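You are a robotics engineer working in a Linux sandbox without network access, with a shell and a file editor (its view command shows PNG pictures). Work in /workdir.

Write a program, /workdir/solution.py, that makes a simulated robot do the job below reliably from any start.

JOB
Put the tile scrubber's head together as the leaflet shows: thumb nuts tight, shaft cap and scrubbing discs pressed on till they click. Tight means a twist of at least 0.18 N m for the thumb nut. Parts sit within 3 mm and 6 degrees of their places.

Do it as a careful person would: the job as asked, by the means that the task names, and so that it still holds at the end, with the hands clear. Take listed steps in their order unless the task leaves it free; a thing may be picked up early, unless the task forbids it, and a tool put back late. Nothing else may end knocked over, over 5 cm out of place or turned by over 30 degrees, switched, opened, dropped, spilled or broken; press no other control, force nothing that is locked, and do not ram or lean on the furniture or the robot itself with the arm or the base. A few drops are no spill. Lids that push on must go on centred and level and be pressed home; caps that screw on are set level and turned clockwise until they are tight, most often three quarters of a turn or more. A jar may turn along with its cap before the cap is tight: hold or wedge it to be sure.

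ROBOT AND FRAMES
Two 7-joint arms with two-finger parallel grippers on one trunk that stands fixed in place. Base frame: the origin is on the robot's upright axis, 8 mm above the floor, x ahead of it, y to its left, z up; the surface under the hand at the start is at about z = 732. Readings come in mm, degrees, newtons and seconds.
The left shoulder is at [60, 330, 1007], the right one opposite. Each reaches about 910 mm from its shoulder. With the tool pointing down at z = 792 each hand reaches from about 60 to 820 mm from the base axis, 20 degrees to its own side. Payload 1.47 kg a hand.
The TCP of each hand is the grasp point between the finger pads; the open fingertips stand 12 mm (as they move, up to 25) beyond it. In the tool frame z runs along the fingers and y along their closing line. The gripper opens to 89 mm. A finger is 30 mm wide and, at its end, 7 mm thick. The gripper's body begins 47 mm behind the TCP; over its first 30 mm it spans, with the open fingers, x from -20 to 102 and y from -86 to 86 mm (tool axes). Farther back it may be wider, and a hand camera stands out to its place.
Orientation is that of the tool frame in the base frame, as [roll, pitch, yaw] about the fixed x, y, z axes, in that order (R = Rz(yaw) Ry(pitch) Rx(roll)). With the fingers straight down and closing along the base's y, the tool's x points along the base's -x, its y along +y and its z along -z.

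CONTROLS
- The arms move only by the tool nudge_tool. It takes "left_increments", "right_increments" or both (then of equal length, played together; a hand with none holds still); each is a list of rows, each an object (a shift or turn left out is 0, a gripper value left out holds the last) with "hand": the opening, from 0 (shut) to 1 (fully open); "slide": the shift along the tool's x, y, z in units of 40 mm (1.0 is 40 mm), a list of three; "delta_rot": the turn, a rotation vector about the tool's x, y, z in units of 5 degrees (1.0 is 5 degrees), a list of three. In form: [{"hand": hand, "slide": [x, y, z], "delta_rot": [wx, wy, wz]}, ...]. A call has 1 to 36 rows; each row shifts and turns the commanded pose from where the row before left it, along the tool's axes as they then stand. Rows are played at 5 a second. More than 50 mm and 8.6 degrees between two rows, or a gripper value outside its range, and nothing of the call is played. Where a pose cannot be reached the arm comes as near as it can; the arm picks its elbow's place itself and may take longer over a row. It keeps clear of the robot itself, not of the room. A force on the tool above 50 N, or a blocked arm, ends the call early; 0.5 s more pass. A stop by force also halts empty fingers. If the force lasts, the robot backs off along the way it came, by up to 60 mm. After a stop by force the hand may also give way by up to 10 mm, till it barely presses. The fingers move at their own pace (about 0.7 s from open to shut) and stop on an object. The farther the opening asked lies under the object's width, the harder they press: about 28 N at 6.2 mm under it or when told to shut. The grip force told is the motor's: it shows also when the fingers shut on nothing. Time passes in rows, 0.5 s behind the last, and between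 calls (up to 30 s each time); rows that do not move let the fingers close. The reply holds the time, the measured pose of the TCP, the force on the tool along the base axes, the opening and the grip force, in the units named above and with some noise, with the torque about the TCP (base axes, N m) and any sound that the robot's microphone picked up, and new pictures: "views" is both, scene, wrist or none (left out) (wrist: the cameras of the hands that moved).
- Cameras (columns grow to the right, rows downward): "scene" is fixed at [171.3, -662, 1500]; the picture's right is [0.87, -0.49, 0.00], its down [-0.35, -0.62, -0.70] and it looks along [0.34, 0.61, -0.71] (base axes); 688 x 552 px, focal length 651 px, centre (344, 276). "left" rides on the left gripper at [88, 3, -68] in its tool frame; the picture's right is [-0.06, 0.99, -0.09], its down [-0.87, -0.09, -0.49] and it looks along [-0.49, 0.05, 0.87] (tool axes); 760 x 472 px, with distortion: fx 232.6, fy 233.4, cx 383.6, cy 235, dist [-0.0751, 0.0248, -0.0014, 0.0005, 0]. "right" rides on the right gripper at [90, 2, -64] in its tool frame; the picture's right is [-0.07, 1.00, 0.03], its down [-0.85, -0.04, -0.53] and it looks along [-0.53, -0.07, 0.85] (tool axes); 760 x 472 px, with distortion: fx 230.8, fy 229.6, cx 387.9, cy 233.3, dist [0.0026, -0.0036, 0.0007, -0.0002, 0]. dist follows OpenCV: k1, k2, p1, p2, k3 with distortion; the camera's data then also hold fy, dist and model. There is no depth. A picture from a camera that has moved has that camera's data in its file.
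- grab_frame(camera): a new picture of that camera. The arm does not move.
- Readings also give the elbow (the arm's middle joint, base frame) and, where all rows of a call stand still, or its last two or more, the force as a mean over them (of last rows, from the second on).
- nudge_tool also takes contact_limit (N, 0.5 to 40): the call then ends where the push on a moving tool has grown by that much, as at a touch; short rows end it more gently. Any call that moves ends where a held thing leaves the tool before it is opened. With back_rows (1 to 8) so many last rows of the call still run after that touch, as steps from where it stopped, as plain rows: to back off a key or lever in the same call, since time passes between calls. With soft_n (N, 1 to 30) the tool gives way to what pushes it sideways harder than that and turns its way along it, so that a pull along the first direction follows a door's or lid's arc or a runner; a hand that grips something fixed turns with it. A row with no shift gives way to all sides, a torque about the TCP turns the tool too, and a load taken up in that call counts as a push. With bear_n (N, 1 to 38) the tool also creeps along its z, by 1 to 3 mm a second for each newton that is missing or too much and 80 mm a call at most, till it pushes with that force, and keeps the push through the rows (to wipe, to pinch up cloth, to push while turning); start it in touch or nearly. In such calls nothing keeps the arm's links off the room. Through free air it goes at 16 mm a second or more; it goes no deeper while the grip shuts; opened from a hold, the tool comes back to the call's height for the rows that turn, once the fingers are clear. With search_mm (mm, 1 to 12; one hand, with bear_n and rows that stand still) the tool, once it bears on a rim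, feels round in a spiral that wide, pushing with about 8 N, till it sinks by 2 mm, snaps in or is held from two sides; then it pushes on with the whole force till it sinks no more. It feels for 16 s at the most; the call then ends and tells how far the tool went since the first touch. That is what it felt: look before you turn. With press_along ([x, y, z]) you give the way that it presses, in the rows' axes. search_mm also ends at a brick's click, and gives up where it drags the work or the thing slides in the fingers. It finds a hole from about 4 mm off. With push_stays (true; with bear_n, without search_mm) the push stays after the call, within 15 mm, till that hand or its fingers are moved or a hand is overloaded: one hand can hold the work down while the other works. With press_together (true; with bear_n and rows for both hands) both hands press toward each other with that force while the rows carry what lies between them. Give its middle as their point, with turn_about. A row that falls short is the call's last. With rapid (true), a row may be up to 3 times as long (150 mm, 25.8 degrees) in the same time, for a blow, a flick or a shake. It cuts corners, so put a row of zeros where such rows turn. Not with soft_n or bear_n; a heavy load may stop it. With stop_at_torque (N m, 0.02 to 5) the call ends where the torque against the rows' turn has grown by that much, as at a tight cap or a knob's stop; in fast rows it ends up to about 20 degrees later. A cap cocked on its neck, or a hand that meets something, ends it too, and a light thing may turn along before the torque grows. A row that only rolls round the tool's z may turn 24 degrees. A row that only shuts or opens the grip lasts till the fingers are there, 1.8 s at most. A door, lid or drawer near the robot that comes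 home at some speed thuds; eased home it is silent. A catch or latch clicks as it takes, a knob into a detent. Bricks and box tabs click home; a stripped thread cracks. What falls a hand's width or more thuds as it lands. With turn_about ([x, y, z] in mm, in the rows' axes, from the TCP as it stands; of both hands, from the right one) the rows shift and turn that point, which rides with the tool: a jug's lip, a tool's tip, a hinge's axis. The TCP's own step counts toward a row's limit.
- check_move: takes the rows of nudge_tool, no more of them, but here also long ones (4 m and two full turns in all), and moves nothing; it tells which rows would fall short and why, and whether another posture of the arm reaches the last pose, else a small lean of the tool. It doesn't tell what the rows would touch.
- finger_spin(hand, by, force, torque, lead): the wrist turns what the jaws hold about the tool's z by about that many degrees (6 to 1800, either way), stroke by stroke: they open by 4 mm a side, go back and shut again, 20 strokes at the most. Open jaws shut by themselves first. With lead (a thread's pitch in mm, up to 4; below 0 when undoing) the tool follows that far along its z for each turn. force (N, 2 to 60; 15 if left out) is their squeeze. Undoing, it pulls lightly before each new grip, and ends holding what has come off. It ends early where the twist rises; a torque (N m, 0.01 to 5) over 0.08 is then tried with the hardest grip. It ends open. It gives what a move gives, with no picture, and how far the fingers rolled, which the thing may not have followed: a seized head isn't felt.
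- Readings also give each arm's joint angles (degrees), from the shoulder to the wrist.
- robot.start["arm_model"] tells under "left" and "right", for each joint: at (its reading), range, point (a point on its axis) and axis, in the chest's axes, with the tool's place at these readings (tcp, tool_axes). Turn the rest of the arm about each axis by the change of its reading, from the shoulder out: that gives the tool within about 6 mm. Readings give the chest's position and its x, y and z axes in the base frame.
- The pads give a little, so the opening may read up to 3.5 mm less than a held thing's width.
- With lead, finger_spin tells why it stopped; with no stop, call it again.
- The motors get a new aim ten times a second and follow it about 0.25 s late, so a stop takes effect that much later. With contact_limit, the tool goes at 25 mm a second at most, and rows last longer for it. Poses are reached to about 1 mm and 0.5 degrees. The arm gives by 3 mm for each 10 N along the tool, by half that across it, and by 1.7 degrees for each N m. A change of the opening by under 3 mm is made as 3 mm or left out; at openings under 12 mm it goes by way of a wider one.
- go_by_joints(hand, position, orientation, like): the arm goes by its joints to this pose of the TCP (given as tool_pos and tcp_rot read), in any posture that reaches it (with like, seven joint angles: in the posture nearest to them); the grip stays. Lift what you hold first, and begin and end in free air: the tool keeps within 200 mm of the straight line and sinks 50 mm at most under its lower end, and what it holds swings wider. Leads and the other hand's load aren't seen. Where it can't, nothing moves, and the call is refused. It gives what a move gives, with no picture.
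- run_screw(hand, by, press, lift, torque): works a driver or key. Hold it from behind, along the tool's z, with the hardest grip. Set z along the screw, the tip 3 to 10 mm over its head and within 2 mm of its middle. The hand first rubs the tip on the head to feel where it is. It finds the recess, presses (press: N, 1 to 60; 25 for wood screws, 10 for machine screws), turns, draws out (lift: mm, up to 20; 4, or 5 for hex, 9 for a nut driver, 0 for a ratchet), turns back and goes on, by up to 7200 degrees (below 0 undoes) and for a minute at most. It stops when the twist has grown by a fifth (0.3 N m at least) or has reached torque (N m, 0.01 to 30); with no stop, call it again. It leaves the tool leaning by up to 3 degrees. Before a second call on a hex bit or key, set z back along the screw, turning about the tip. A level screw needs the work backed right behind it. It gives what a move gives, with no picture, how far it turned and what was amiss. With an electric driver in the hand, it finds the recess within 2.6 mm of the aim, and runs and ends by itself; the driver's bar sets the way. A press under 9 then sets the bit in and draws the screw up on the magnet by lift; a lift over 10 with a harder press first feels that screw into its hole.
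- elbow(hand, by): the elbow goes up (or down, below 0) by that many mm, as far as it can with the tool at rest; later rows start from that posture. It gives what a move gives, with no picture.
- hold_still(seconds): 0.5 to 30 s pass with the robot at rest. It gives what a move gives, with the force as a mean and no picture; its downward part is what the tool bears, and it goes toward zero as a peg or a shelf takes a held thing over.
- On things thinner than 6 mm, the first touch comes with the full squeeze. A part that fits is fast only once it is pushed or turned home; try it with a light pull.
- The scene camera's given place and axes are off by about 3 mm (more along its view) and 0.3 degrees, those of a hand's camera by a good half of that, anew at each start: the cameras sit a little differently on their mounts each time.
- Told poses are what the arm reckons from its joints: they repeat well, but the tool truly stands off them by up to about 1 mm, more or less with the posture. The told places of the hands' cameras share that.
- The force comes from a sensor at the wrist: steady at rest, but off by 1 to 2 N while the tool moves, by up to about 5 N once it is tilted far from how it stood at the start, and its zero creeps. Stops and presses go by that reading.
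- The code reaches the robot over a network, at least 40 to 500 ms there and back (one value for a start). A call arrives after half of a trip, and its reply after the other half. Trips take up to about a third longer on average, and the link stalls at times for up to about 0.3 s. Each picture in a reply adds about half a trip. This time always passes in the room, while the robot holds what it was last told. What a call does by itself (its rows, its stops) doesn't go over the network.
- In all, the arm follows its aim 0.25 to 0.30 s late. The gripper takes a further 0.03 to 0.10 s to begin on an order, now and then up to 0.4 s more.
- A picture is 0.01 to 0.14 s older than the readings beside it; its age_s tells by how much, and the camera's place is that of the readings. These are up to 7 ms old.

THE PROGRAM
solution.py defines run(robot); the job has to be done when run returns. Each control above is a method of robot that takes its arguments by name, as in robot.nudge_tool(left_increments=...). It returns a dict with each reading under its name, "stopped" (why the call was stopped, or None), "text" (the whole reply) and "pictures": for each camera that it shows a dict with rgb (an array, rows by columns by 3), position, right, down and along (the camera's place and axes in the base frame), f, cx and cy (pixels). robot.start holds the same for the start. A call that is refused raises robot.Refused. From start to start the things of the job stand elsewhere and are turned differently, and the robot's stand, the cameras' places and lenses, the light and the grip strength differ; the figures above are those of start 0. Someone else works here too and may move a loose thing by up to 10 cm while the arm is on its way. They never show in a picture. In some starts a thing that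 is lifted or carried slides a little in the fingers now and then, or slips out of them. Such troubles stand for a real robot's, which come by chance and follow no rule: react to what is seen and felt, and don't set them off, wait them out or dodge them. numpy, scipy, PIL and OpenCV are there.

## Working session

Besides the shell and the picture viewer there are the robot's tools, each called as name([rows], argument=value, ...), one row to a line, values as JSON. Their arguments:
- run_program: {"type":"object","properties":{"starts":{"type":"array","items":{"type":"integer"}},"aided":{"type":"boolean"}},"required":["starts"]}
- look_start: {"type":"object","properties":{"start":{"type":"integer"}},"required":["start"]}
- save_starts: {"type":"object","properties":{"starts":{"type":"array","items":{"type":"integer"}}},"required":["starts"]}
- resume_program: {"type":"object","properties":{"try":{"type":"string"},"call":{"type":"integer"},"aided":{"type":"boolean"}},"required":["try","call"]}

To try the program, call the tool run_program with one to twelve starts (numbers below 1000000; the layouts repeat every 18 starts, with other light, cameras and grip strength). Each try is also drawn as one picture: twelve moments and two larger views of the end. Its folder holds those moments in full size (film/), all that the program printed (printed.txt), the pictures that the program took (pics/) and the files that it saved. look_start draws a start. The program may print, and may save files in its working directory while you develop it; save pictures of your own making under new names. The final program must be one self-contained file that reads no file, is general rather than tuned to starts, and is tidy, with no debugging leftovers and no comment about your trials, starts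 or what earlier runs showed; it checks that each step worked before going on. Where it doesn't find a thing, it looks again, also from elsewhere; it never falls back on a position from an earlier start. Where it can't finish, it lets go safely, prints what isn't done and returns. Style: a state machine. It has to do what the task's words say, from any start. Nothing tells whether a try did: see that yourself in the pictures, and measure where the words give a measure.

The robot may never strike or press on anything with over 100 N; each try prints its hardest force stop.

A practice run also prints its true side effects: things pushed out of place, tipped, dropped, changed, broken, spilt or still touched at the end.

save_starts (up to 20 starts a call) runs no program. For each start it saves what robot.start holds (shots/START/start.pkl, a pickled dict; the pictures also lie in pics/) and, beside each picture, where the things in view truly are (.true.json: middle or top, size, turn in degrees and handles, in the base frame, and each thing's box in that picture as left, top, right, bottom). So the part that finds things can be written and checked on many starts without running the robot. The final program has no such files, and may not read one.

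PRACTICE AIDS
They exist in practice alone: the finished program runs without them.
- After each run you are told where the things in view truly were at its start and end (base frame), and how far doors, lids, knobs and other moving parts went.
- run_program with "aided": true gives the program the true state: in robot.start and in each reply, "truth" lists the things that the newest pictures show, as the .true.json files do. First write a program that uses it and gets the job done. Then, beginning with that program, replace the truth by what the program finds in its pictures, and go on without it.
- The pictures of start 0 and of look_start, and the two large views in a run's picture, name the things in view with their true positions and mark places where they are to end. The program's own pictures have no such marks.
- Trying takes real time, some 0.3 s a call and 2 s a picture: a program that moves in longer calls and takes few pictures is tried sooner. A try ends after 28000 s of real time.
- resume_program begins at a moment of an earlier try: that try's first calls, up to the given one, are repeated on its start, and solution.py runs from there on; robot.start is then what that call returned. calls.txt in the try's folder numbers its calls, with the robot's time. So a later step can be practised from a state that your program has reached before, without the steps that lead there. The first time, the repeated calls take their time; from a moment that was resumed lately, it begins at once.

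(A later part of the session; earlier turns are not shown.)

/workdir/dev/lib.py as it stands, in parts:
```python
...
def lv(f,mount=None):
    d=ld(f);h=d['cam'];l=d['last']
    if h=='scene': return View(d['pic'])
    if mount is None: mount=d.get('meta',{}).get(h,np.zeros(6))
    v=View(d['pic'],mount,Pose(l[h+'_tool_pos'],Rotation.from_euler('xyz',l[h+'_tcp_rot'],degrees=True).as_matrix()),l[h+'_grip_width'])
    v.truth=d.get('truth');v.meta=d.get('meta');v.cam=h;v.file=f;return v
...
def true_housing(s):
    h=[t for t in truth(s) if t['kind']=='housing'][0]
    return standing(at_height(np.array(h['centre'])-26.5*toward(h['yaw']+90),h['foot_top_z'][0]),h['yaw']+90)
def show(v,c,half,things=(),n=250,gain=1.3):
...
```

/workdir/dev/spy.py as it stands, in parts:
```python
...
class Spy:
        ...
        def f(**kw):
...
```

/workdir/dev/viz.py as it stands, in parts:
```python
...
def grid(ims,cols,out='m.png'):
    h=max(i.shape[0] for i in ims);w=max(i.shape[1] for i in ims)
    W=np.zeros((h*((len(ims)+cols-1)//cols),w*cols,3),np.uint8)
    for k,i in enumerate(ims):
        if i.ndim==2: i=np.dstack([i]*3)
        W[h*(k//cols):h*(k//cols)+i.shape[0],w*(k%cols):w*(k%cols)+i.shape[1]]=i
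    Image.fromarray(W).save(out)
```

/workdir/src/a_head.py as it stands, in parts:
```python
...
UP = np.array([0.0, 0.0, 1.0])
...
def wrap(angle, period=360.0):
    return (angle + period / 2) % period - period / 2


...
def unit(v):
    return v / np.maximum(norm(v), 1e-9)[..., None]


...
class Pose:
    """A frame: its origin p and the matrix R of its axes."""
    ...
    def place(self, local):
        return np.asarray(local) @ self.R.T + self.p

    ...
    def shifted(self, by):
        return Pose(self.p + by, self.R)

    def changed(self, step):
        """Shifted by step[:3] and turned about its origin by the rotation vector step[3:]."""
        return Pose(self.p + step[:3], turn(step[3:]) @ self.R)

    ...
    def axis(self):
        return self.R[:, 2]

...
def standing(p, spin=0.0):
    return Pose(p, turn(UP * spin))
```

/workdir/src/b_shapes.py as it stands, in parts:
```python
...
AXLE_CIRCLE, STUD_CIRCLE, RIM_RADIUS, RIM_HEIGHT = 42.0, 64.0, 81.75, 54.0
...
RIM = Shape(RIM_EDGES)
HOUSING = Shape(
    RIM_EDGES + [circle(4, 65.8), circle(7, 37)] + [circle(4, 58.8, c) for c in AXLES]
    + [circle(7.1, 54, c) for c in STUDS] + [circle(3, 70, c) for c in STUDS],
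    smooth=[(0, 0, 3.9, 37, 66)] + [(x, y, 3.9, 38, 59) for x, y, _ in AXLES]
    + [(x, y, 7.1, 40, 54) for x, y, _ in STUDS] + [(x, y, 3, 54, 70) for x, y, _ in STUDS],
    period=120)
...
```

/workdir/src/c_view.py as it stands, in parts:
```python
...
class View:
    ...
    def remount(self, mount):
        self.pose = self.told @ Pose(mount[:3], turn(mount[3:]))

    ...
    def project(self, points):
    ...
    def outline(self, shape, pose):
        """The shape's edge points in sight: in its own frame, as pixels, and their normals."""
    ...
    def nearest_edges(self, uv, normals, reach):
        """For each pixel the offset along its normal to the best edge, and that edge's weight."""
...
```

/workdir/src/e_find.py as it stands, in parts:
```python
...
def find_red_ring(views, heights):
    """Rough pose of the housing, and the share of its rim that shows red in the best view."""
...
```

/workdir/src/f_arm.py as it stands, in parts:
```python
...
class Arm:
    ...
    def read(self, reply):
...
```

```bash
cd /workdir && cat src/a_head.py src/b_shapes.py src/c_view.py
```

```text
"""Assemble the tile scrubber's head in the order of its leaflet."""
import itertools

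import cv2
import numpy as np
from scipy import ndimage
from scipy.spatial.transform import Rotation

UP = np.array([0.0, 0.0, 1.0])


# ---------------------------------------------------------------------------------------------
# Geometry (mm and degrees throughout)
# ---------------------------------------------------------------------------------------------

def turn(vector):
    return Rotation.from_rotvec(vector, degrees=True).as_matrix()


def turn_vector(matrix):
    return Rotation.from_matrix(matrix).as_rotvec(degrees=True)


def wrap(angle, period=360.0):
    return (angle + period / 2) % period - period / 2


def norm(v):
    return np.linalg.norm(v, axis=-1)


def unit(v):
    return v / np.maximum(norm(v), 1e-9)[..., None]


def toward(angle):
    """Level unit vector(s) at this bearing."""
    a = np.radians(angle)
    return np.stack([np.cos(a), np.sin(a), 0 * a], -1)


def bearing(v):
    return np.degrees(np.arctan2(v[1], v[0]))


def level_distance(a, b):
    return norm(np.asarray(a)[..., :2] - np.asarray(b)[..., :2])


def at_height(p, z):
    return np.array([p[0], p[1], z], float)


def lean_to(axis):
    """Rotation vector of the least turn that takes the vertical to this axis."""
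    return toward(bearing(axis) + 90) * np.degrees(np.arccos(np.clip(axis[2], -1, 1)))


class Pose:
    """A frame: its origin p and the matrix R of its axes."""

    def __init__(self, p, R=np.eye(3)):
        self.p, self.R = np.array(p, float), np.array(R, float)

    def place(self, local):
        return np.asarray(local) @ self.R.T + self.p

    def local(self, points):
        return (np.asarray(points) - self.p) @ self.R

    def __matmul__(self, other):
        return Pose(self.place(other.p), self.R @ other.R)

    def inverse(self):
        return Pose(-self.p @ self.R, self.R.T)

    def shifted(self, by):
        return Pose(self.p + by, self.R)

    def changed(self, step):
        """Shifted by step[:3] and turned about its origin by the rotation vector step[3:]."""
        return Pose(self.p + step[:3], turn(step[3:]) @ self.R)

    @property
    def axis(self):
        return self.R[:, 2]

    @property
    def tilt(self):
        return float(norm(lean_to(self.axis)))

    @property
    def spin(self):
        return bearing(turn(-lean_to(self.axis)) @ self.R[:, 0])


def standing(p, spin=0.0):
    return Pose(p, turn(UP * spin))


# ---------------------------------------------------------------------------------------------
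# The parts: z runs along a part's axis, from its underside
# ---------------------------------------------------------------------------------------------

AXLE_CIRCLE, STUD_CIRCLE, RIM_RADIUS, RIM_HEIGHT = 42.0, 64.0, 81.75, 54.0
AXLES = AXLE_CIRCLE * toward(np.array([0.0, 120.0, 240.0]))
STUDS = STUD_CIRCLE * toward(np.array([60.0, 180.0, 300.0]))
BOARD_THICKNESS = 12.0


def circle(radius, z, centre=np.zeros(3), count=None):
    angles = np.linspace(0, 360, count or int(8 * np.sqrt(radius)), endpoint=False)
    return centre + radius * toward(angles) + z * UP, toward(angles + 90)


def teeth(count, z, flank):
    """Edge points of a gear's face; flank lists (radius, half width) along a tooth."""
    points, tangents = [], []
    for k, side, (a, b) in itertools.product(range(count), (1, -1), zip(flank, flank[1:])):
        a, b = (turn(UP * 360 * k / count) @ [r, side * w, z] for r, w in (a, b))
        points.append((a + b) / 2)
        tangents.append(unit(b - a))
    return np.array(points), np.array(tangents)


class Shape:
    """Edges, and upright cylinders (x, y, radius, foot, top) that hide them.

    Smooth cylinders also show their two sides as edges. period is the least turn about the axis
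    after which the shape looks the same, None for a round one.
    """

    def __init__(self, edges, smooth=(), rough=(), period=None):
        self.points = np.vstack([e[0] for e in edges])
        self.tangents = np.vstack([e[1] for e in edges])
        self.smooth = np.array(smooth, float).reshape(-1, 5)
        self.solids = np.array([*smooth, *rough], float).reshape(-1, 5)
        self.period = period

    def hides(self, points, eye, margin=-0.15):
        ray = (eye - points)[:, None]
        offset = points[:, None, :2] - self.solids[:, :2]
        radius, foot, top = self.solids[:, 2:].T
        a = np.sum(ray[..., :2] ** 2, -1) + 1e-9
        b = np.sum(offset * ray[..., :2], -1)
        root = np.sqrt(np.maximum(b * b - a * (np.sum(offset ** 2, -1) - (radius + margin) ** 2), 0))
        ends = (np.array([foot - margin, top + margin])[:, None] - points[:, 2:]) / (ray[..., 2] + 1e-9)
        enters = np.maximum(np.maximum((-b - root) / a, ends.min(0)), 0)
        return np.any(enters < np.minimum((-b + root) / a, ends.max(0)), 1)

    def edges_seen_from(self, eye):
        points, tangents = [self.points], [self.tangents]
        for x, y, radius, foot, top in self.smooth:
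            away = eye - [x, y, 0]
            spread = np.degrees(np.arccos(min(1.0, radius / max(norm(away[:2]), 1e-6))))
            count = int((top - foot) * norm(unit(away)[:2]) / 1.8) if spread > 40 else 0
            heights = foot + (top - foot) * (np.arange(count)[:, None] + 0.5) / max(count, 1)
            for side in (1, -1):
                points.append([x, y, 0] + radius * toward(bearing(away) + side * spread) + heights * UP)
                tangents.append(np.tile(UP, (count, 1)))
        points, tangents = np.vstack(points), np.vstack(tangents)
        seen = ~self.hides(points, eye)
        return points[seen], tangents[seen]


RIM_EDGES = [circle(RIM_RADIUS, RIM_HEIGHT, count=90), circle(RIM_RADIUS - 4, RIM_HEIGHT, count=90)]
RIM = Shape(RIM_EDGES)
HOUSING = Shape(
    RIM_EDGES + [circle(4, 65.8), circle(7, 37)] + [circle(4, 58.8, c) for c in AXLES]
    + [circle(7.1, 54, c) for c in STUDS] + [circle(3, 70, c) for c in STUDS],
    smooth=[(0, 0, 3.9, 37, 66)] + [(x, y, 3.9, 38, 59) for x, y, _ in AXLES]
    + [(x, y, 7.1, 40, 54) for x, y, _ in STUDS] + [(x, y, 3, 54, 70) for x, y, _ in STUDS],
    period=120)
PINION_FLANK = [(11.5, 1.73), (13.2, 1.87), (15, 2.02), (17.5, 0.72)]
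GEAR_FLANK = [(23.5, 2.4), (26.5, 2.15), (29.5, 0.9)]
SHAPES = {
    "pinion": Shape([circle(8, 21.5), circle(4.2, 22), circle(4.2, 0),
                     teeth(10, 12, PINION_FLANK), teeth(10, 0, PINION_FLANK)],
                    smooth=[(0, 0, 8, 12, 21.5)], rough=[(0, 0, 17.6, 0, 12)], period=36),
    "cap": Shape([circle(8, 11.5), circle(8, 0), circle(4, 0)], smooth=[(0, 0, 8, 0, 11.5)]),
    "bush": Shape([circle(7, 21.2), circle(4.2, 22), circle(11, 3), circle(11, 0), circle(4.2, 0)],
                  smooth=[(0, 0, 7, 3, 21.2), (0, 0, 11, 0, 3)]),
    "gear": Shape([circle(10.2, 33), circle(7.3, 0), teeth(18, 12, GEAR_FLANK), teeth(18, 0, GEAR_FLANK)],
                  smooth=[(0, 0, 10.3, 12, 33)], rough=[(0, 0, 29.6, 0, 12)], period=20),
    "cover": Shape([circle(82, 3, count=90), circle(12, 22.5)] + [circle(11.7, 3, c) for c in AXLES]
                   + [circle(3.6, 3, c) for c in STUDS],
                   smooth=[(0, 0, 12, 3, 22.5)], rough=[(0, 0, 82, 0, 3)], period=120),
    "nut": Shape([circle(12.2, 16, count=37), circle(3.15, 16), circle(12.2, 5), circle(8, 0), circle(3.15, 0)],
                 smooth=[(0, 0, 12.2, 5, 16), (0, 0, 8, 0, 5)]),
    "disc": Shape([circle(28, 0), circle(28, 14)]
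                  + [circle(2.3, 31, 25 * toward(15.0 * k), count=6) for k in range(24)],
                  smooth=[(0, 0, 28, 0, 14)], rough=[(0, 0, 26, 14, 31)], period=15),
}


# ---------------------------------------------------------------------------------------------
# Pictures, and fitting shapes to their edges
# ---------------------------------------------------------------------------------------------

def sample(image, uv):
    """Bilinear samples of an image at any array of pixel positions."""
    flat = uv.reshape(-1, 2).astype(np.float32)
    count = len(flat)
    flat = np.vstack([flat, np.zeros((512 - count % 512, 2), np.float32)]).reshape(-1, 512, 2)
    values = cv2.remap(image, flat, None, cv2.INTER_LINEAR, borderMode=cv2.BORDER_REPLICATE)
    return values.reshape(-1, *image.shape[2:])[:count].reshape(*uv.shape[:-1], *image.shape[2:])


class View:
    """A picture with its camera. mount is the correction of the camera's told pose."""

    def __init__(self, picture, mount=np.zeros(6), tool=None, opening=None):
        self.rgb = np.asarray(picture["rgb"])
        axes = np.array([picture[k] for k in ("right", "down", "along")], float).T
        self.told = Pose(picture["position"], Rotation.from_matrix(axes).as_matrix())
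        self.focal = np.array([picture["f"], picture.get("fy", picture["f"])])
        self.centre = np.array([picture["cx"], picture["cy"]])
        self.dist = np.asarray(picture.get("dist", np.zeros(5)), float)
        self.tool = tool
        self.remount(mount)
        self.tones = cv2.GaussianBlur(np.sqrt(self.rgb + np.float32(6)), (0, 0), 0.7)
        self.clear = np.zeros(self.rgb.shape[:2], np.uint8)
        self.clear[4:-4, 4:-4] = 1
        if tool is not None:
            self.mask_hand(opening)

    def remount(self, mount):
        self.pose = self.told @ Pose(mount[:3], turn(mount[3:]))

    def mask_hand(self, opening):
        tip, inner = tip_reach(opening), opening / 2
        blocks = [((-15, 15), (inner, inner + 8), (-25, tip)),
                  ((-17, 17), (inner + 3, inner + 14), (-25, tip - 20)),
                  ((-20, 20), (inner + 3, inner + 40), (-45, tip - 40))]
        for block, side in itertools.product(blocks, (1, -1)):
            corners = np.array(list(itertools.product(*block))) * [1, side, 1]
            uv = self.project(self.tool.place(corners)).round().astype(np.int32)
            cv2.fillConvexPoly(self.clear, cv2.convexHull(uv), 0)
        self.clear[int(self.project(self.tool.place([0.0, 0.0, -40.0]))[1]):] = 0

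    def project(self, points):
        local = self.pose.local(points)
        xy = local[..., :2] / np.maximum(local[..., 2:], 1.0)
        xy = xy * np.minimum(1, 2.6 / np.maximum(norm(xy), 1e-9))[..., None]
        x, y = xy[..., 0], xy[..., 1]
        k1, k2, p1, p2, k3 = self.dist
        r2 = x * x + y * y
        gain = 1 + r2 * (k1 + r2 * (k2 + r2 * k3))
        bent = np.stack([x * gain + 2 * p1 * x * y + p2 * (r2 + 2 * x * x),
                         y * gain + 2 * p2 * x * y + p1 * (r2 + 2 * y * y)], -1)
        return bent * self.focal + self.centre

    def shows(self, points):
        ahead = unit(self.pose.local(points))[..., 2] > 0.45
        return ahead & (sample(self.clear, self.project(points)) > 0)

    def outline(self, shape, pose):
        """The shape's edge points in sight: in its own frame, as pixels, and their normals."""
        points, tangents = shape.edges_seen_from(pose.local(self.pose.p))
        keep = self.shows(pose.place(points))
        points, tangents = points[keep], tangents[keep]
        uv = self.project(pose.place(points))
        along = unit(self.project(pose.place(points + 0.1 * tangents)) - uv)
        return points, uv, along[:, ::-1] * [1, -1]

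    def nearest_edges(self, uv, normals, reach):
        """For each pixel the offset along its normal to the best edge, and that edge's weight."""
        steps = np.arange(-reach - 1, reach + 1.01, 0.5)
        lines = uv[:, None] + steps[:, None] * normals[:, None]
        aside = (normals[:, ::-1] * [1, -1])[:, None]
        left, middle, right = (sample(self.tones, lines + k * aside) for k in (-1, 0, 1))
        profile = (left + middle + right) / 3
        across = norm(profile[:, 2:] - profile[:, :-2])
        skew = norm(right - left)[:, 2:-2] / 2
        before, here, after = across[:, :-2], across[:, 1:-1], across[:, 2:]
        strength = here ** 2 / (here ** 2 + 2 * skew ** 2 + FAINT_EDGE ** 2)
        strength *= (here >= before) & (here > after)
        offsets = steps[2:-2]
        best = np.argmax(strength * np.sqrt(here) * np.exp(-(offsets / reach) ** 2), 1)
        a, b, c, weight = (v[np.arange(len(uv)), best] for v in (before, here, after, strength))
        peak = np.clip((c - a) / np.maximum(2 * b - a - c, 1e-6), -1, 1)
        return offsets[best] + 0.25 * peak, weight


FAINT_EDGE = 0.25


def tip_reach(opening):
    """How far the fingertips stand beyond the TCP."""
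    return float(np.interp(opening, [0, 14, 26, 40, 56, 70, 89], [24.1, 24.7, 24.7, 23.7, 21.5, 18.6, 12.3]))
```

```bash
cd /workdir && cat src/d_fit.py src/e_find.py src/f_arm.py
```

```text
SLIDE, SHIFT, LEVEL, FREE = (0, 1), (0, 1, 2), (0, 1, 2, 5), (0, 1, 2, 3, 4, 5)


def fit(shape, pose, views, free=FREE, reaches=(4, 3, 2, 1.5, 1.5), mount=None):
    """Draw a pose onto the edges in the views.

    free lists the components of Pose.changed that may vary. A given camera mount is refined in
    place along with the pose. Returns the pose and the share of its outline that lies on edges.
    """
    free = [k for k in free if k < 5 or shape.period]
    size = len(free) + (0 if mount is None else 6)

    def varied(step):
        change = np.zeros(6)
        change[free] = step[:len(free)]
        return pose.changed(np.concatenate([change[:3], pose.R @ change[3:]]))

    def misses(step):
        trial, parts = varied(step), []
        for view, points, edges, normals in matches:
            if mount is not None:
                view.remount(mount + step[-6:])
            parts.append(np.sum((view.project(trial.place(points)) - edges) * normals, 1))
        return np.concatenate(parts)

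    for reach in reaches:
        matches, weights = [], []
        for view in views:
            points, uv, normals = view.outline(shape, pose)
            offsets, weight = view.nearest_edges(uv, normals, reach)
            matches.append((view, points, uv + offsets[:, None] * normals, normals))
            weights.append(weight)
        weights = np.concatenate(weights)
        if len(weights) < 12:
            return pose, 0.0
        step = np.zeros(size)
        base = misses(step)
        slopes = np.array([(misses(0.01 * e) - base) / 0.01 for e in np.eye(size)]).T
        for _ in range(6):
            trust = weights / (1 + ((base + slopes @ step) / (0.35 * reach)) ** 2)
            weighted = slopes.T * trust
            step = -np.linalg.solve(weighted @ slopes + 0.05 * np.eye(size), weighted @ base)
        remaining = misses(step)
        pose = varied(step)
        if mount is not None:
            mount += step[-6:]
    return pose, float(np.mean(weights * np.exp(-(remaining / 1.2) ** 2)))


def fit_any_spin(shape, pose, views, free=LEVEL, tries=4):
    spins = np.arange(tries) * shape.period / tries if shape.period else [0]
    return max((fit(shape, pose @ standing(np.zeros(3), s), views, free) for s in spins), key=lambda f: f[1])


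def ground_grid(xs, ys, z):
    return np.stack(np.broadcast_arrays(xs[:, None], ys[None, :], float(z)), -1)


def find_red_ring(views, heights):
    """Rough pose of the housing, and the share of its rim that shows red in the best view."""
    step = 3.0
    xs, ys = np.arange(150, 900, step), np.arange(-550, 550, step)
    radii = norm(ground_grid(np.arange(-30, 31) * step, np.arange(-30, 31) * step, 0))
    ring, inside = np.abs(radii - RIM_RADIUS + 2) < 4, radii < 55
    kernel = ring / ring.sum() - inside / inside.sum()
    best = (-1.0, None, 0.0)
    for z in heights:
        grid = ground_grid(xs, ys, z + RIM_HEIGHT)
        votes = []
        for view in views:
            tones = sample(view.tones, view.project(grid))
            red = (tones[..., 0] > 1.22 * tones[..., 1:].max(-1)) & view.shows(grid)
            votes.append(cv2.filter2D(red.astype(np.float32), -1, kernel, borderType=cv2.BORDER_CONSTANT))
        total = np.sum(votes, 0)
        cell = np.unravel_index(np.argmax(total), total.shape)
        if total[cell] > best[0]:
            best = (total[cell], standing(at_height(grid[cell], z)), max(v[cell] for v in votes))
    return best[1:]


# ---------------------------------------------------------------------------------------------
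# The arms
# ---------------------------------------------------------------------------------------------

FINGERS_DOWN = np.diag([1.0, -1.0, -1.0])
FULL_OPENING = 89.0


class Trouble(Exception):
    """A step did not go as planned."""


def tool_pose(p, heading, lean=np.zeros(3)):
    """Fingers down, the camera's side toward heading, then leant by a level rotation vector."""
    return Pose(p, turn(lean) @ turn(UP * heading) @ FINGERS_DOWN)


def heading_and_lean(tool):
    flipped = Pose(tool.p, tool.R @ FINGERS_DOWN)
    return flipped.spin, lean_to(flipped.axis)


class Arm:
    """One arm, moved by absolute poses."""

    def __init__(self, robot, name):
        self.robot, self.name = robot, name
        self.side = 1 if name == "left" else -1
        start = robot.start
        self.shoulder = np.add(start["chest position"], [60, 330 * self.side, 0])
        self.mount = np.zeros(6)
        self.read(start)
        self.aim = self.pose

    def read(self, reply):
        self.reply = reply
        own = {k[len(self.name) + 1:]: v for k, v in reply.items() if k.startswith(self.name)}
        self.pose = Pose(own["tool_pos"], Rotation.from_euler("xyz", own["tcp_rot"], degrees=True).as_matrix())
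        self.opening, self.force = own["grip_width"], np.array(own["contact_force"])
        self.torque = np.array(own["wrist_torque"])
        self.joints = np.array(own["joint angles"])
        self.stopped = reply["stopped"] or next((k for k in own if "out of reach" in k), None)

    def call(self, control, **arguments):
        """Run a control that moves the arm by itself."""
        self.read(getattr(self.robot, control)(hand=self.name, **arguments))
        self.aim = self.pose

    def play(self, rows, **options):
        self.read(self.robot.nudge_tool(**{self.name + "_increments": rows}, **options))

    def outward(self, p):
        return bearing(p - self.shoulder)

    def stretch(self, tool):
        """Distance from the shoulder to the wrist with the tool at this pose."""
        flange = tool.place([0, 0, -247.0]) - self.shoulder
        along = flange @ tool.axis
        return np.hypot(norm(flange - along * tool.axis) - 76, along)

    def rows(self, start, goal, stride=45.0, swing=8.0):
        """Rows from start to goal; a long turn goes the way round that the wrist allows."""
        (heading, lean), (end_heading, end_lean) = heading_and_lean(start), heading_and_lean(goal)
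        now = self.side * self.joints[6]
        wrist = now + wrap(heading - self.outward(start.p) - now)
        wrist += self.outward(start.p) - self.outward(goal.p)
        sweep = wrap(end_heading - heading)
        if abs(sweep) > 25 or level_distance(start.p, goal.p) > 80:
            sweep = wrap(wrist + sweep) - wrist
        count = int(np.ceil(max(norm(goal.p - start.p) / stride, (abs(sweep) + norm(end_lean - lean)) / swing, 1)))
        rows, last = [], start
        for share in np.arange(1, count + 1) / count:
            pose = tool_pose(start.p + share * (goal.p - start.p), heading + share * sweep,
                             lean + share * (end_lean - lean))
            step, last = last.inverse() @ pose, pose
            rows.append({"slide": (step.p / 40).tolist(), "delta_rot": (turn_vector(step.R) / 5).tolist()})
        return rows

    def move(self, goal, opening=None, stride=45.0, swing=8.0, **options):
        """Go straight to goal. Returns whether the arm got there without a stop."""
        rows = self.rows(self.aim, goal, stride, swing)
        if opening is not None:
            rows[0]["hand"] = opening / FULL_OPENING
        for first in range(0, len(rows), 36):
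            self.play(rows[first:first + 36], **options)
            if self.stopped:
                break
        if self.stopped or "bear_n" in options or "soft_n" in options:
            self.aim = self.pose
        else:
            self.aim = goal.changed(-0.3 * self.miss(goal))
        return not self.stopped

    def go(self, goal, **options):
        if not self.move(goal, **options):
            raise Trouble(f"the {self.name} arm was stopped: {self.stopped}")

    def miss(self, goal):
        return np.concatenate([goal.p - self.pose.p, turn_vector(goal.R @ self.pose.R.T)])

    def settle(self, goal, tolerance=0.3, tries=5):
        """Trim the aim until the fingertips stand where they would with the tool at goal."""
        tips = [0, 0, 25.0]
        for _ in range(tries):
            miss = self.miss(goal)
            if level_distance(goal.place(tips), self.pose.place(tips)) < tolerance and abs(miss[2]) < 0.8 \
                    and norm(miss[3:]) < 0.5:
                break
            self.shift(0.6 * miss)

    def shift(self, change, **options):
        """Move the aim by a step as in Pose.changed, keeping any trim."""
        return self.move(self.aim.changed(np.concatenate([change, np.zeros(6 - len(change))])), **options)

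    def set_opening(self, opening):
        self.play([{"hand": opening / FULL_OPENING}])

    def look(self):
        picture = self.robot.grab_frame(camera=self.name)["pictures"][self.name]
        return View(picture, self.mount, self.pose, self.opening)
```

```bash
cd /workdir && cat dev/spy.py dev/lib.py dev/viz.py dev/exp2.py dev/lg
```

```text
import pickle, time
class Spy:
    def __init__(s,robot):
        s.r=robot;s.start=robot.start;s.Refused=robot.Refused;s.n=0;s.truth=robot.start.get('truth');s.last=robot.start;s.f=open('log.txt','w');s.t0=time.time();s.meta={}
    def __getattr__(s,name):
        def f(**kw):
            try: r=getattr(s.r,name)(**kw)
            except s.Refused as e:
                s.f.write(f'REFUSED {name} {e}\n');s.f.flush();raise
            s.n+=1
            if name=='grab_frame':
                s.truth=r.get('truth')
                pic=r['pictures'][kw['camera']]
                pickle.dump({'pic':{k:v for k,v in pic.items() if k!='rgb'},'png':cv2.imencode('.png',pic['rgb'])[1],'cam':kw['camera'],'truth':s.truth,'meta':dict(s.meta),'last':{k:v for k,v in s.last.items() if k not in('pictures','truth')}},open(f'v{s.n:04d}.pkl','wb'))
                s.f.write(f"{s.n} pic {kw['camera']}\n")
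            elif name=='check_move': s.f.write(f"{s.n} check {r['text'][:200]!r}\n")
            else:
                s.last=r;h=kw.get('hand') or ('left' if 'left_increments' in kw else 'right')
                std=('tool_pos','tcp_rot','contact_force','wrist_torque','grip_width','finger_force','joint angles','elbow','mean force')
                ex={k:(v[:110] if k=='stopped' else v) for k,v in r.items() if v and not(k.split('_',1)[-1] in std or 'allow' in k or k.startswith('chest') or k.startswith('stopped ') or k in('t','text','pictures','truth'))}
                a={k:(len(v) if k.endswith('increments') else round(v,2) if isinstance(v,float) else v) for k,v in kw.items() if k not in('hand','position','orientation','like')}
                a=' '.join(f"{'n' if k.endswith('ments') else k}={v}" for k,v in a.items())
                s.f.write(f"{s.n} t{r['t']} {name[:6]} {h[0]} {a} P{r[h+'_tool_pos']} R{r[h+'_tcp_rot']} F{r[h+'_contact_force']} Tz{r[h+'_wrist_torque'][2]} w{r[h+'_grip_width']} {ex or ''} |J{[int(j) for j in r[h+'_joint angles']]} T{r[h+'_wrist_torque']} g{r[h+'_finger_force']} rt{time.time()-s.t0:.0f}\n".replace(', ',','))
            s.f.flush();return r
        return f
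    def note(s,*a):
        s.f.write('# '+' '.join(str(np.round(x,2)) if isinstance(x,(float,np.ndarray)) else str(x) for x in a)+'\n');s.f.flush()
import sys,pickle,glob,json,time,os;sys.path.insert(0,'/workdir/dev')
for f in sorted(glob.glob('/workdir/src/*.py')): exec(compile(open(f).read(),f,'exec'))
import viz
np.set_printoptions(precision=2,suppress=True,linewidth=200)
def ld(f):
    d=pickle.load(open(f,'rb'))
    if 'png' in d: d['pic']['rgb']=cv2.imdecode(d['png'],1)
    return d
def lv(f,mount=None):
    d=ld(f);h=d['cam'];l=d['last']
    if h=='scene': return View(d['pic'])
    if mount is None: mount=d.get('meta',{}).get(h,np.zeros(6))
    v=View(d['pic'],mount,Pose(l[h+'_tool_pos'],Rotation.from_euler('xyz',l[h+'_tcp_rot'],degrees=True).as_matrix()),l[h+'_grip_width'])
    v.truth=d.get('truth');v.meta=d.get('meta');v.cam=h;v.file=f;return v
def truth(s):
    th={}
    for c in ['scene','right','left']:
        for t in json.load(open(f'/workdir/shots/{s%18}/pics/000_{c}.true.json'))['things']: th[(t['name'],tuple(t['centre']))]=dict(t,kind=t['name'].split()[-1])
    return list(th.values())
def true_housing(s):
    h=[t for t in truth(s) if t['kind']=='housing'][0]
    return standing(at_height(np.array(h['centre'])-26.5*toward(h['yaw']+90),h['foot_top_z'][0]),h['yaw']+90)
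def show(v,c,half,things=(),n=250,gain=1.3):
    c=np.array(c,float);uv=v.project(c);sc=n/(2*half*v.focal[0]/max(v.pose.local(c)[2],1))
    M=np.array([[sc,0,n/2-uv[0]*sc],[0,sc,n/2-uv[1]*sc]]);im=cv2.warpAffine(np.clip(v.rgb*gain,0,255).astype(np.uint8),M,(n,n),flags=cv2.INTER_CUBIC)
    for sh,P in things:
        for u in (v.outline(sh,P)[1]-uv)*sc+n/2:
            x,y=u.round().astype(int)
            if 0<=x<n-1 and 0<=y<n-1: im[y:y+2,x:x+2]=(0,255,0)
    return im
import numpy as np, cv2, pickle, json
from PIL import Image
def load(f):
    if f.endswith('.pkl'): return pickle.load(open(f,'rb'))['pic']
    d=json.load(open(f[:-4]+'.json')); d={k:(np.array(v) if isinstance(v,list) else v) for k,v in d.items()}
    d['rgb']=np.array(Image.open(f).convert('RGB')); return d
def proj(p,X):
    R=np.array([p['right'],p['down'],p['along']]);c=(np.asarray(X,float)-p['position'])@R.T
    x,y=c[...,0]/c[...,2],c[...,1]/c[...,2];k1,k2,p1,p2,k3=p.get('dist',np.zeros(5));r=x*x+y*y;g=1+r*(k1+r*(k2+r*k3))
    return np.stack([p['f']*(x*g+2*p1*x*y+p2*(r+2*x*x))+p['cx'],p.get('fy',p['f'])*(y*g+p1*(r+2*y*y)+2*p2*x*y)+p['cy']],-1)
def crop(p,c,half,n=300,gain=1.0):
    c=np.array(c,float);a=c-p['position'];a/=np.linalg.norm(a)
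    u=np.cross(p['down'],a);u/=np.linalg.norm(u);v=np.cross(a,u)
    t=np.linspace(half,-half,n);X=c+t[None,:,None]*u+t[:,None,None]*v
    uv=proj(p,X).astype(np.float32)
    return np.clip(cv2.remap(p['rgb'],uv[...,0],uv[...,1],cv2.INTER_CUBIC)*gain,0,255).astype(np.uint8)
def grid(ims,cols,out='m.png'):
    h=max(i.shape[0] for i in ims);w=max(i.shape[1] for i in ims)
    W=np.zeros((h*((len(ims)+cols-1)//cols),w*cols,3),np.uint8)
    for k,i in enumerate(ims):
        if i.ndim==2: i=np.dstack([i]*3)
        W[h*(k//cols):h*(k//cols)+i.shape[0],w*(k%cols):w*(k%cols)+i.shape[1]]=i
    Image.fromarray(W).save(out)

def run(robot):
    robot=Spy(robot);note=robot.note
    T=robot.start['truth']
    L,R=Arm(robot,'left'),Arm(robot,'right')
    robot.meta={'left':L.mount,'right':R.mount}
    H,sc=find_red_ring([View(p) for p in robot.start['pictures'].values()],np.arange(730,776,15))
    def park(a): a.call('go_by_joints',position=[370,400*a.side,1000],orientation=[180,0,90*a.side],like=[-13,-20,0,120,0,80,77])
    def pitched(p,hd,pitch): return tool_pose(p,hd,toward(hd-90)*pitch)
    def within(a,g):
        while a.stretch(g)>630: g=g.shifted(-5*toward(a.outward(g.p)))
        return g
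    def travel(a,goal,opening=None):
        z=H.p[2]+135
        if a.aim.p[2]<z-2: a.go(Pose(at_height(a.aim.p,z),a.aim.R))
        a.go(Pose(at_height(goal.p,max(z,goal.p[2])),goal.R),opening=opening)
        if goal.p[2]<z: a.go(goal)
    park(L);park(R)
    for a in (R,L):
        robot.meta['tag']='calib'
        V=[];o=a.outward(H.p)
        for d,pitch,off,z in[(90,25,-10,150),(90,-25,-15,115),(-90,-25,-15,115),(-90,30,0,110)]:
            hd=o+d*a.side
            a.go(within(a,pitched(H.p+off*toward(hd)+UP*z,hd,pitch)));V.append(a.look())
            if len(V)==1 and a is R:
                H,sc=find_red_ring(V,H.p[2]+np.arange(-25,26,5));H,s=fit(RIM,H,V,SHIFT,(8,5,3,2));note('rough',H.p,sc,s)
        P,s=fit(RIM,H,V,SHIFT,(8,5,3,2),a.mount);P,s=fit_any_spin(HOUSING,P,V[:2],(5,),15);P=standing(P.p,wrap(P.spin,120));P,s=fit(HOUSING,P,V,LEVEL,(3,2,1.5,1.5),a.mount);note('calib',a.name,P.p,P.spin,s,a.mount);H=P
        robot.meta['H']=(H.p,H.R)
        robot.meta['tag']='survey'
        hd=90*a.side+H.spin
        for y in (40,170,300,430):
            a.go(within(a,pitched(H.place([-15,(y-60)*a.side,165]),hd,17)));a.look()
        hd=90*a.side;seen=set()
        for t in sorted(T,key=lambda t:-abs(t['centre'][1])):
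            k=t['name'].split()[-1];c=np.array(t['centre'])
            if k not in SHAPES or c[1]*a.side<0: continue
            odd=t['tilt']>0 or t['foot_top_z'][0]<H.p[2]-5
            if not odd and (k in seen or level_distance(c,H.p)<170): continue
            if not odd: seen.add(k)
            robot.meta['tag']=(k,tuple(c))
            for i,(bk,sd) in enumerate([(75,0),(0,0)]+([(40,70),(40,-70)] if odd else [])):
                p=at_height(c,H.p[2]+62)-bk*toward(hd)+sd*toward(hd+90)
                if level_distance(p,H.p)<170: p[2]+=38
                g=within(a,tool_pose(p,hd))
                if i==0: travel(a,g)
                else:
                    if abs(g.p[2]-a.aim.p[2])>10: a.go(Pose(at_height(a.aim.p,g.p[2]) if g.p[2]>a.aim.p[2] else at_height(g.p,a.aim.p[2]),g.R))
                    a.go(g)
                a.look()
        travel(a,tool_pose(H.place([-75,0,100])+np.array([0,28*a.side,0]),hd),14);a.go(a.aim.shifted(-UP*17));a.shift(-UP*8,contact_limit=2,stride=1);note('touch',a.name,a.pose.p[2]-24.7-54-H.p[2])
        a.shift(UP*80);park(a)
#!/bin/bash
# lg run from to
awk -v a=$2 -v b=$3 '{ if ($1+0>0) n=$1+0; if (n>=a && n<=b && $2!="pic") print }' /workdir/runs/$1/log.txt | sed -e 's/ |J.*//' -e 's/nudge_ //' -e 's/the force on the tool changed by as much.*/touch}/' -e "s/{'stopped': .stopped in/{/" -e 's/ (\(left\|right\) hand)//' -e 's/contact_limit/cl/' -e 's/R\[-\?1[78][09]\.[0-9],-\?0\.[0-9],/R[/' | cut -c1-${4:-260}
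```

```bash
cd /workdir && for d in runs/010_*; do echo $d $(tail -1 $d/log.txt | awk '{print $1,$2,$NF}'); grep '^#' $d/log.txt | tr -s ' ' | cut -c1-130; done
```

```text
runs/010_start1 113 t141.5 rt114
# rough [504.76 -29.79 756.3 ] 0.9136363 0.92
# calib right [504.56 -31.78 757.06] 0.84 0.45 [ 1.02 -1.31 -1. 0.01 0.03 -0.18]
# touch right 0.74
# calib left [503.6 -32.02 754.16] 0.6 0.36 [ 3.81 -7.47 -0.12 -1.63 -1.07 0.19]
# touch left 3.24
runs/010_start12 112 t148.2 rt123
# rough [489.68 -86.79 752.95] 0.9090909 0.94
# calib right [490.14 -88.5 752.23] -0.93 0.35 [ 1.37 -5.16 1.38 -0.87 -0.2 -0.02]
# touch right 2.97
# calib left [490.46 -88.73 751.08] -0.75 0.32 [ 1.12 -2.48 1.66 -0.06 -0.28 -0.2 ]
# touch left 4.22
runs/010_start13 117 t154.3 rt123
# rough [612.64 104.34 740.17] 0.86818177 0.94
# calib right [611.28 105.13 742.65] 0.34 0.5 [ 0.09 1.25 -2.15 -0.12 0.12 -0.04]
# touch right -0.15
# calib left [611.77 103.79 742.64] 3.62 0.66 [ 2.15 -1.46 -0.28 -0.17 -0.02 0.07]
# touch left -3.64
runs/010_start14 114 t200.1 rt164
# rough [435.47 58.21 741.89] 0.9363636 0.47
# calib right [434.29 59.03 743.41] -1.03 0.29 [-2.88 4.55 -1.84 0.8 0.81 1.27]
# touch right 3.89
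# calib left [433.76 58.81 741.43] -0.73 0.25 [ 1.29 -0.43 -0.23 -0.47 -0.11 -1.74]
runs/010_start15 101 t169.1 rt128
# rough [470.14 -37.04 758.66] 0.87954545 0.89
# calib right [468.5 -35.85 759.93] -1.81 0.65 [ 0.28 0.66 -0.49 -0.33 0.11 -0.12]
# touch right -0.83
# calib left [468.34 -35.7 760.37] -1.71 0.7 [ 1.55 -2.22 2.55 -0.19 0.01 -0.21]
# touch left 0.23
runs/010_start16 113 t187.3 rt136
# rough [ 575.07 -183.86 750.17] 0.96590906 0.92
# calib right [ 575.75 -183.49 748.26] -6.03 0.72 [-0.47 -0.46 2.22 -0.09 -0.03 -0.22]
# touch right -3.96
# calib left [ 576. -183.9 748.17] -6.16 0.72 [ 2.96 -0.58 -0.91 -0.15 0.17 -0.04]
# touch left 0.43
runs/010_start17 115 t198.4 rt150
# rough [ 464.8 -138.36 749.04] 0.95454544 0.49
# calib right [ 464.57 -138.65 748.72] -1.56 0.37 [ 1.53 -4.01 2.52 -0.89 -0.55 -0.58]
# touch right 2.48
# calib left [ 465.42 -137.45 748.17] -2.18 0.51 [-0.47 -2.23 -0.82 -0.34 0.59 0.06]
# touch left 3.43
runs/010_start26 103 t146.1 rt120
# rough [618.55 36.47 748.01] 0.9613636 0.94
# calib right [618.75 36.44 749. ] 2.97 0.47 [-0.34 -2.35 -0.05 -0.6 0.04 -0.27]
# touch right 0.6
# calib left [621.3 36.46 749.2 ] 2.91 0.55 [ 2.69 -0.63 -3.28 -0.2 0.22 -0.29]
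# touch left -0.2
runs/010_start5 117 t171.6 rt137
# rough [540.6 39.14 758.88] 0.8340909 0.64
# calib right [541.14 39.49 760.58] -0.17 0.44 [ 0.6 -0.49 -0.62 0. -0.3 -0.06]
# touch right 0.62
# calib left [542.27 39.35 761.43] 8.08 0.47 [ 1.95 -1.89 1.3 0. 0.02 -0.11]
# touch left 1.37
runs/010_start6 107 t185.0 rt141
# rough [554.43 7.33 745.59] 0.93409085 0.95
# calib right [554.16 5.62 744.3 ] -3.04 0.75 [ 0.39 -1.89 1.09 -0.11 0.16 -0.16]
# touch right -0.2
# calib left [554.01 6.41 744.6 ] -2.93 0.71 [ 0.65 -0.08 0.5 -0.4 -0.02 -0.13]
# touch left 0.6
runs/010_start8 103 t144.6 rt115
# rough [622.29 38.29 752.83] 0.93409085 0.95
# calib right [621.09 36.23 749.37] 2.88 0.73 [ 0.73 -1.84 3.28 -0.07 0.33 -0.18]
# touch right 0.43
# calib left [620.98 36.23 748.96] 2.61 0.73 [ 1.15 0.48 -0.29 -0.09 -0.01 0.17]
# touch left -0.46
runs/010_start9 130 t160.6 rt132
# rough [486.14 -51.7 751.22] 0.9613636 0.51
# calib right [484.19 -51.14 754.52] 2.43 0.42 [-2.01 -0.17 0.1 -0.21 0.74 0.75]
# touch right 1.48
# calib left [483.22 -50.4 754.89] 2.63 0.65 [ 0.69 -1.39 -3.2 0.1 0.02 0.1 ]
# touch left -3.29
```

```bash
cd /workdir && cat > dev/t1.py <<'E'
exec(open('dev/lib.py').read())
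ims=[]
for s in (1,14,17):
    V=[lv(f) for f in sorted(glob.glob(f'runs/010_start{s}/v*.pkl'))[:4]]
    H=true_housing(s);print(s,H.p,H.spin, V[0].meta['tag'])
    for v in V:
        v.remount(np.zeros(6)); ims.append(show(v,H.place([0,0,50]),110,[(HOUSING,H)],n=380,gain=1.1))
viz.grid(ims,4)
E
python3 dev/t1.py
```

```text
1 [504.56 -31.85 757.  ] 4.0 calib
14 [433.5   58.46 760.  ] -1.0 calib
17 [ 464.52 -136.08  751.  ] -2.0 calib
```

View /workdir/m.png

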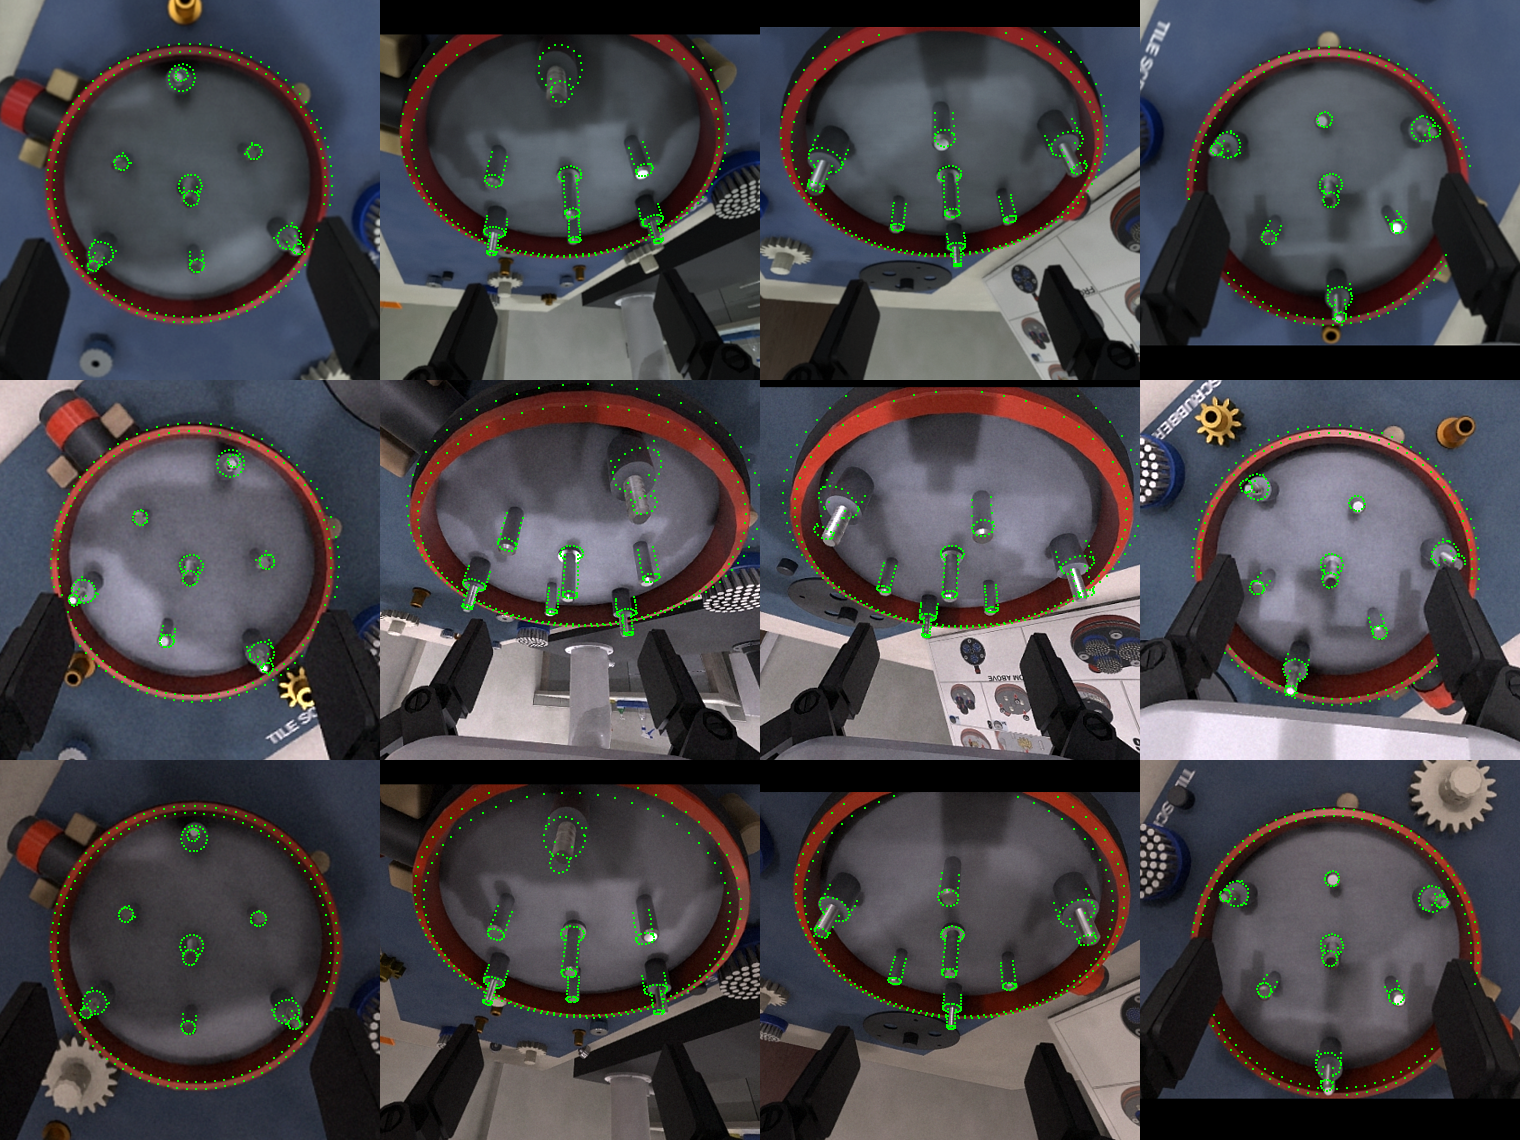

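```bash
cd /workdir && cat > src/d_fit.py <<'E'


SLIDE, SHIFT, SPIN, LEVEL, FREE = (0, 1), (0, 1, 2), (5,), (0, 1, 2, 5), (0, 1, 2, 3, 4, 5)
MOUNT_PLAY = np.array([2.0, 2.0, 3.0, 0.2, 0.2, 0.2])


def fit(shape, pose, views, free=FREE, reaches=(4, 3, 2, 1.5, 1.5), mount=None):
    """Draw a pose onto the edges in the views.

    free lists the components of Pose.changed that may vary. A given camera mount is refined in
    place along with the pose. Returns the pose and the share of its outline that lies on edges.
    """
    free = [k for k in free if k < 5 or shape.period]
    stiffness = np.concatenate([np.full(len(free), 0.05), [] if mount is None else 4 / MOUNT_PLAY ** 2])
    size = len(stiffness)

    def varied(step):
        change = np.zeros(6)
        change[free] = step[:len(free)]
        return pose.changed(np.concatenate([change[:3], pose.R @ change[3:]]))

    def misses(step):
        trial, parts = varied(step), []
        for view, points, edges, normals in matches:
            if mount is not None:
                view.remount(mount + step[-6:])
            parts.append(np.sum((view.project(trial.place(points)) - edges) * normals, 1))
        return np.concatenate(parts)

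    for reach in reaches:
        matches, weights = [], []
        for view in views:
            points, uv, normals = view.outline(shape, pose)
            offsets, weight = view.nearest_edges(uv, normals, reach)
            matches.append((view, points, uv + offsets[:, None] * normals, normals))
            weights.extend(weight)
        if len(weights) < 12:
            return pose, 0.0
        step, weights = np.zeros(size), np.array(weights)
        base = misses(step)
        slopes = np.array([(misses(0.01 * e) - base) / 0.01 for e in np.eye(size)]).reshape(size, len(base)).T
        strain = stiffness * np.concatenate([np.zeros(len(free)), [] if mount is None else mount])
        for _ in range(6):
            trust = weights / (1 + ((base + slopes @ step) / (0.35 * reach)) ** 2)
            weighted = slopes.T * trust
            step = -np.linalg.solve(weighted @ slopes + np.diag(stiffness), weighted @ base + strain)
        remaining = misses(step)
        pose = varied(step)
        if mount is not None:
            mount += step[-6:]
    return pose, float(np.mean(weights * np.exp(-(remaining / 1.2) ** 2)))


def best_fit(shape, guesses, views, free=FREE, keep=3):
    """The best fit from several first guesses; only the most promising ones are followed up."""
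    rough = sorted((fit(shape, g, views, free, (4, 2)) for g in guesses), key=lambda f: -f[1])
    return max((fit(shape, pose, views, free, (3, 2, 1.5, 1.5)) for pose, _ in rough[:keep]), key=lambda f: f[1])


def spun(shape, pose, count=4):
    """Guesses that differ by a turn about the shape's axis."""
    spins = np.arange(count) * shape.period / count if shape.period else [0]
    return [pose @ standing(np.zeros(3), spin) for spin in spins]


def scattered(pose, step):
    """Guesses on a cube round this pose."""
    return [pose.shifted(step * np.array(way)) for way in itertools.product((0, 1, -1), repeat=3)]


def calibrate(views, mount, rough):
    """Find the bare housing and correct the camera's mount. The first view is one from above."""
    heights = [rough.shifted(k * unit(views[0].pose.p - rough.place(UP * RIM_HEIGHT))) for k in range(-28, 29, 4)]
    pose, _ = best_fit(RIM, heights, views[:1], SHIFT)
    pose, _ = best_fit(HOUSING, spun(HOUSING, pose, 30), views[:1], SPIN)
    pose = standing(pose.p, wrap(pose.spin, HOUSING.period))
    seen_at = [best_fit(HOUSING, scattered(pose, 3.5), [view], SHIFT)[0].p - pose.p for view in views]
    terms = np.vstack([np.hstack([np.eye(3), -view.told.R]) for view in views] + [0.2 * np.eye(6)[3:]])
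    answer = np.linalg.lstsq(terms, np.concatenate([*seen_at, np.zeros(3)]), rcond=None)[0]
    mount[:3] += answer[3:]
    for view in views:
        view.remount(mount)
    return fit(HOUSING, pose.shifted(answer[:3]), views, LEVEL, mount=mount)
E
cat > dev/t1.py <<'E'
exec(open('dev/lib.py').read())
out={}
for s in (1,5,6,8,9,12,13,14,15,16,17,26):
    A=[lv(f,np.zeros(6)) for f in sorted(glob.glob(f'runs/010_start{s}/v*.pkl'))]
    T=true_housing(s);print(s,T.p,T.spin)
    for cam in ('right','left'):
        V=[v for v in A if v.cam==cam and v.meta['tag']=='calib']
        t=time.time()
        H,sc=find_red_ring(V[:1],np.arange(725,780,5))
        m=np.zeros(6);P,sc=calibrate(V,m,H)
        print('   ',cam[0],P.p-T.p,round(P.spin-T.spin,1),round(sc,2),m,round(time.time()-t,1))
        out[s,cam]=(m,P.p,P.R)
pickle.dump(out,open('dev/cal010.pkl','wb'))
E
python3 dev/t1.py
```

```text
1 [504.56 -31.85 757.  ] 4.0
    r [-0.    0.02  0.2 ] 0.3 0.66 [ 0.93 -1.25 -1.09  0.01  0.06 -0.14] 1.0
    l [-0.29  0.06  0.07] 0.3 0.61 [-0.26 -1.56 -4.34 -0.11  0.   -0.13] 1.0
5 [541.56  39.15 761.  ] 4.0
    r [-0.43  0.36 -0.31] 0.0 0.6 [ 0.08 -0.53 -0.66 -0.02 -0.12  0.  ] 1.0
    l [0.62 0.15 0.56] 0.0 0.67 [ 1.95 -1.94  1.12 -0.02  0.02 -0.06] 1.0
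6 [553.54   5.39 745.  ] -3.0000000000000004
    r [ 0.62  0.23 -0.66] -0.1 0.75 [ 0.43 -1.77  1.07 -0.07  0.14 -0.14] 0.9
    l [ 0.48  1.03 -0.31] 0.1 0.7 [ 0.61  0.19  0.45 -0.32 -0.   -0.11] 0.9
8 [621.54  36.61 749.  ] 3.0000000000000004
    r [-0.44 -0.38  0.45] -0.2 0.73 [ 0.91 -1.66  3.22 -0.03  0.26 -0.15] 1.0
    l [-0.56 -0.38 -0.02] -0.4 0.73 [ 1.17  0.53 -0.3  -0.08 -0.01  0.14] 1.0
9 [483.54 -50.39 756.  ] 3.0000000000000004
    r [ -0.65  -0.6  -24.56] 0.3 0.32 [ 1.12 -0.75 -3.95 -0.13  0.06 -0.03] 0.9
    l [-0.31 -0.01 -1.12] -0.3 0.65 [ 0.77 -1.47 -3.19  0.08  0.    0.06] 1.0
12 [492.56 -90.15 755.  ] -4.0
    r [ 0.18  0.18 -0.21] -0.1 0.62 [-0.89 -2.63 -1.6   0.07  0.06 -0.06] 1.1
    l [-0.38  0.18 -1.01] -0.4 0.66 [ 0.21 -0.64  3.19  0.01  0.01 -0.1 ] 1.0
13 [611.56 105.15 743.  ] 4.0
    r [-0.27 -0.02 -0.3 ] -0.2 0.71 [ 0.11  1.29 -2.17 -0.11  0.11 -0.04] 1.0
    l [ 0.22 -1.35 -0.27] -0.4 0.66 [ 2.1  -1.21 -0.33 -0.1   0.    0.05] 1.0
14 [433.5   58.46 760.  ] -1.0
    r [ -0.27   2.74 -30.04] -0.5 0.24 [-0.81 -1.95  0.27  0.12 -0.01 -0.06] 1.0
    l [-1.04 -0.57 -0.3 ] -0.0 0.66 [ 1.86  0.37 -4.06 -0.17 -0.21  0.02] 1.0
15 [468.52 -36.08 760.  ] -2.0
    r [-0.01  0.22  0.02] 0.2 0.65 [ 0.34  0.94 -0.53 -0.25  0.08 -0.1 ] 0.9
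    l [ -0.13   0.34 -18.96] 0.3 0.36 [ 1.61 -1.46  2.22 -0.02  0.02 -0.13] 0.9
16 [ 576.65 -184.23  748.  ] -6.000000000000001
    r [-0.9   0.73  0.28] -0.1 0.72 [-0.52 -0.39  2.21 -0.07 -0.02 -0.17] 1.0
    l [-0.65  0.32  0.2 ] -0.2 0.72 [ 2.99 -0.46 -0.93 -0.11  0.16 -0.03] 1.0
17 [ 464.52 -136.08  751.  ] -2.0
    r [  0.15  -0.83 -19.99] 0.2 0.38 [-1.05 -0.07  3.11 -0.04  0.06 -0.01] 1.0
    l [  1.11  -1.12 -20.88] 0.3 0.39 [ 1.41 -0.94 -2.79 -0.    0.03 -0.01] 1.0
26 [621.54  36.61 749.  ] 3.0000000000000004
    r [-0.75 -0.32 -0.21] 0.0 0.7 [-1.86 -2.56 -0.78 -0.22  0.06 -0.32] 1.0
    l [-0.19 -0.15  0.28] -0.1 0.67 [ 3.1  -0.08 -3.52 -0.04  0.12 -0.18] 1.0
```

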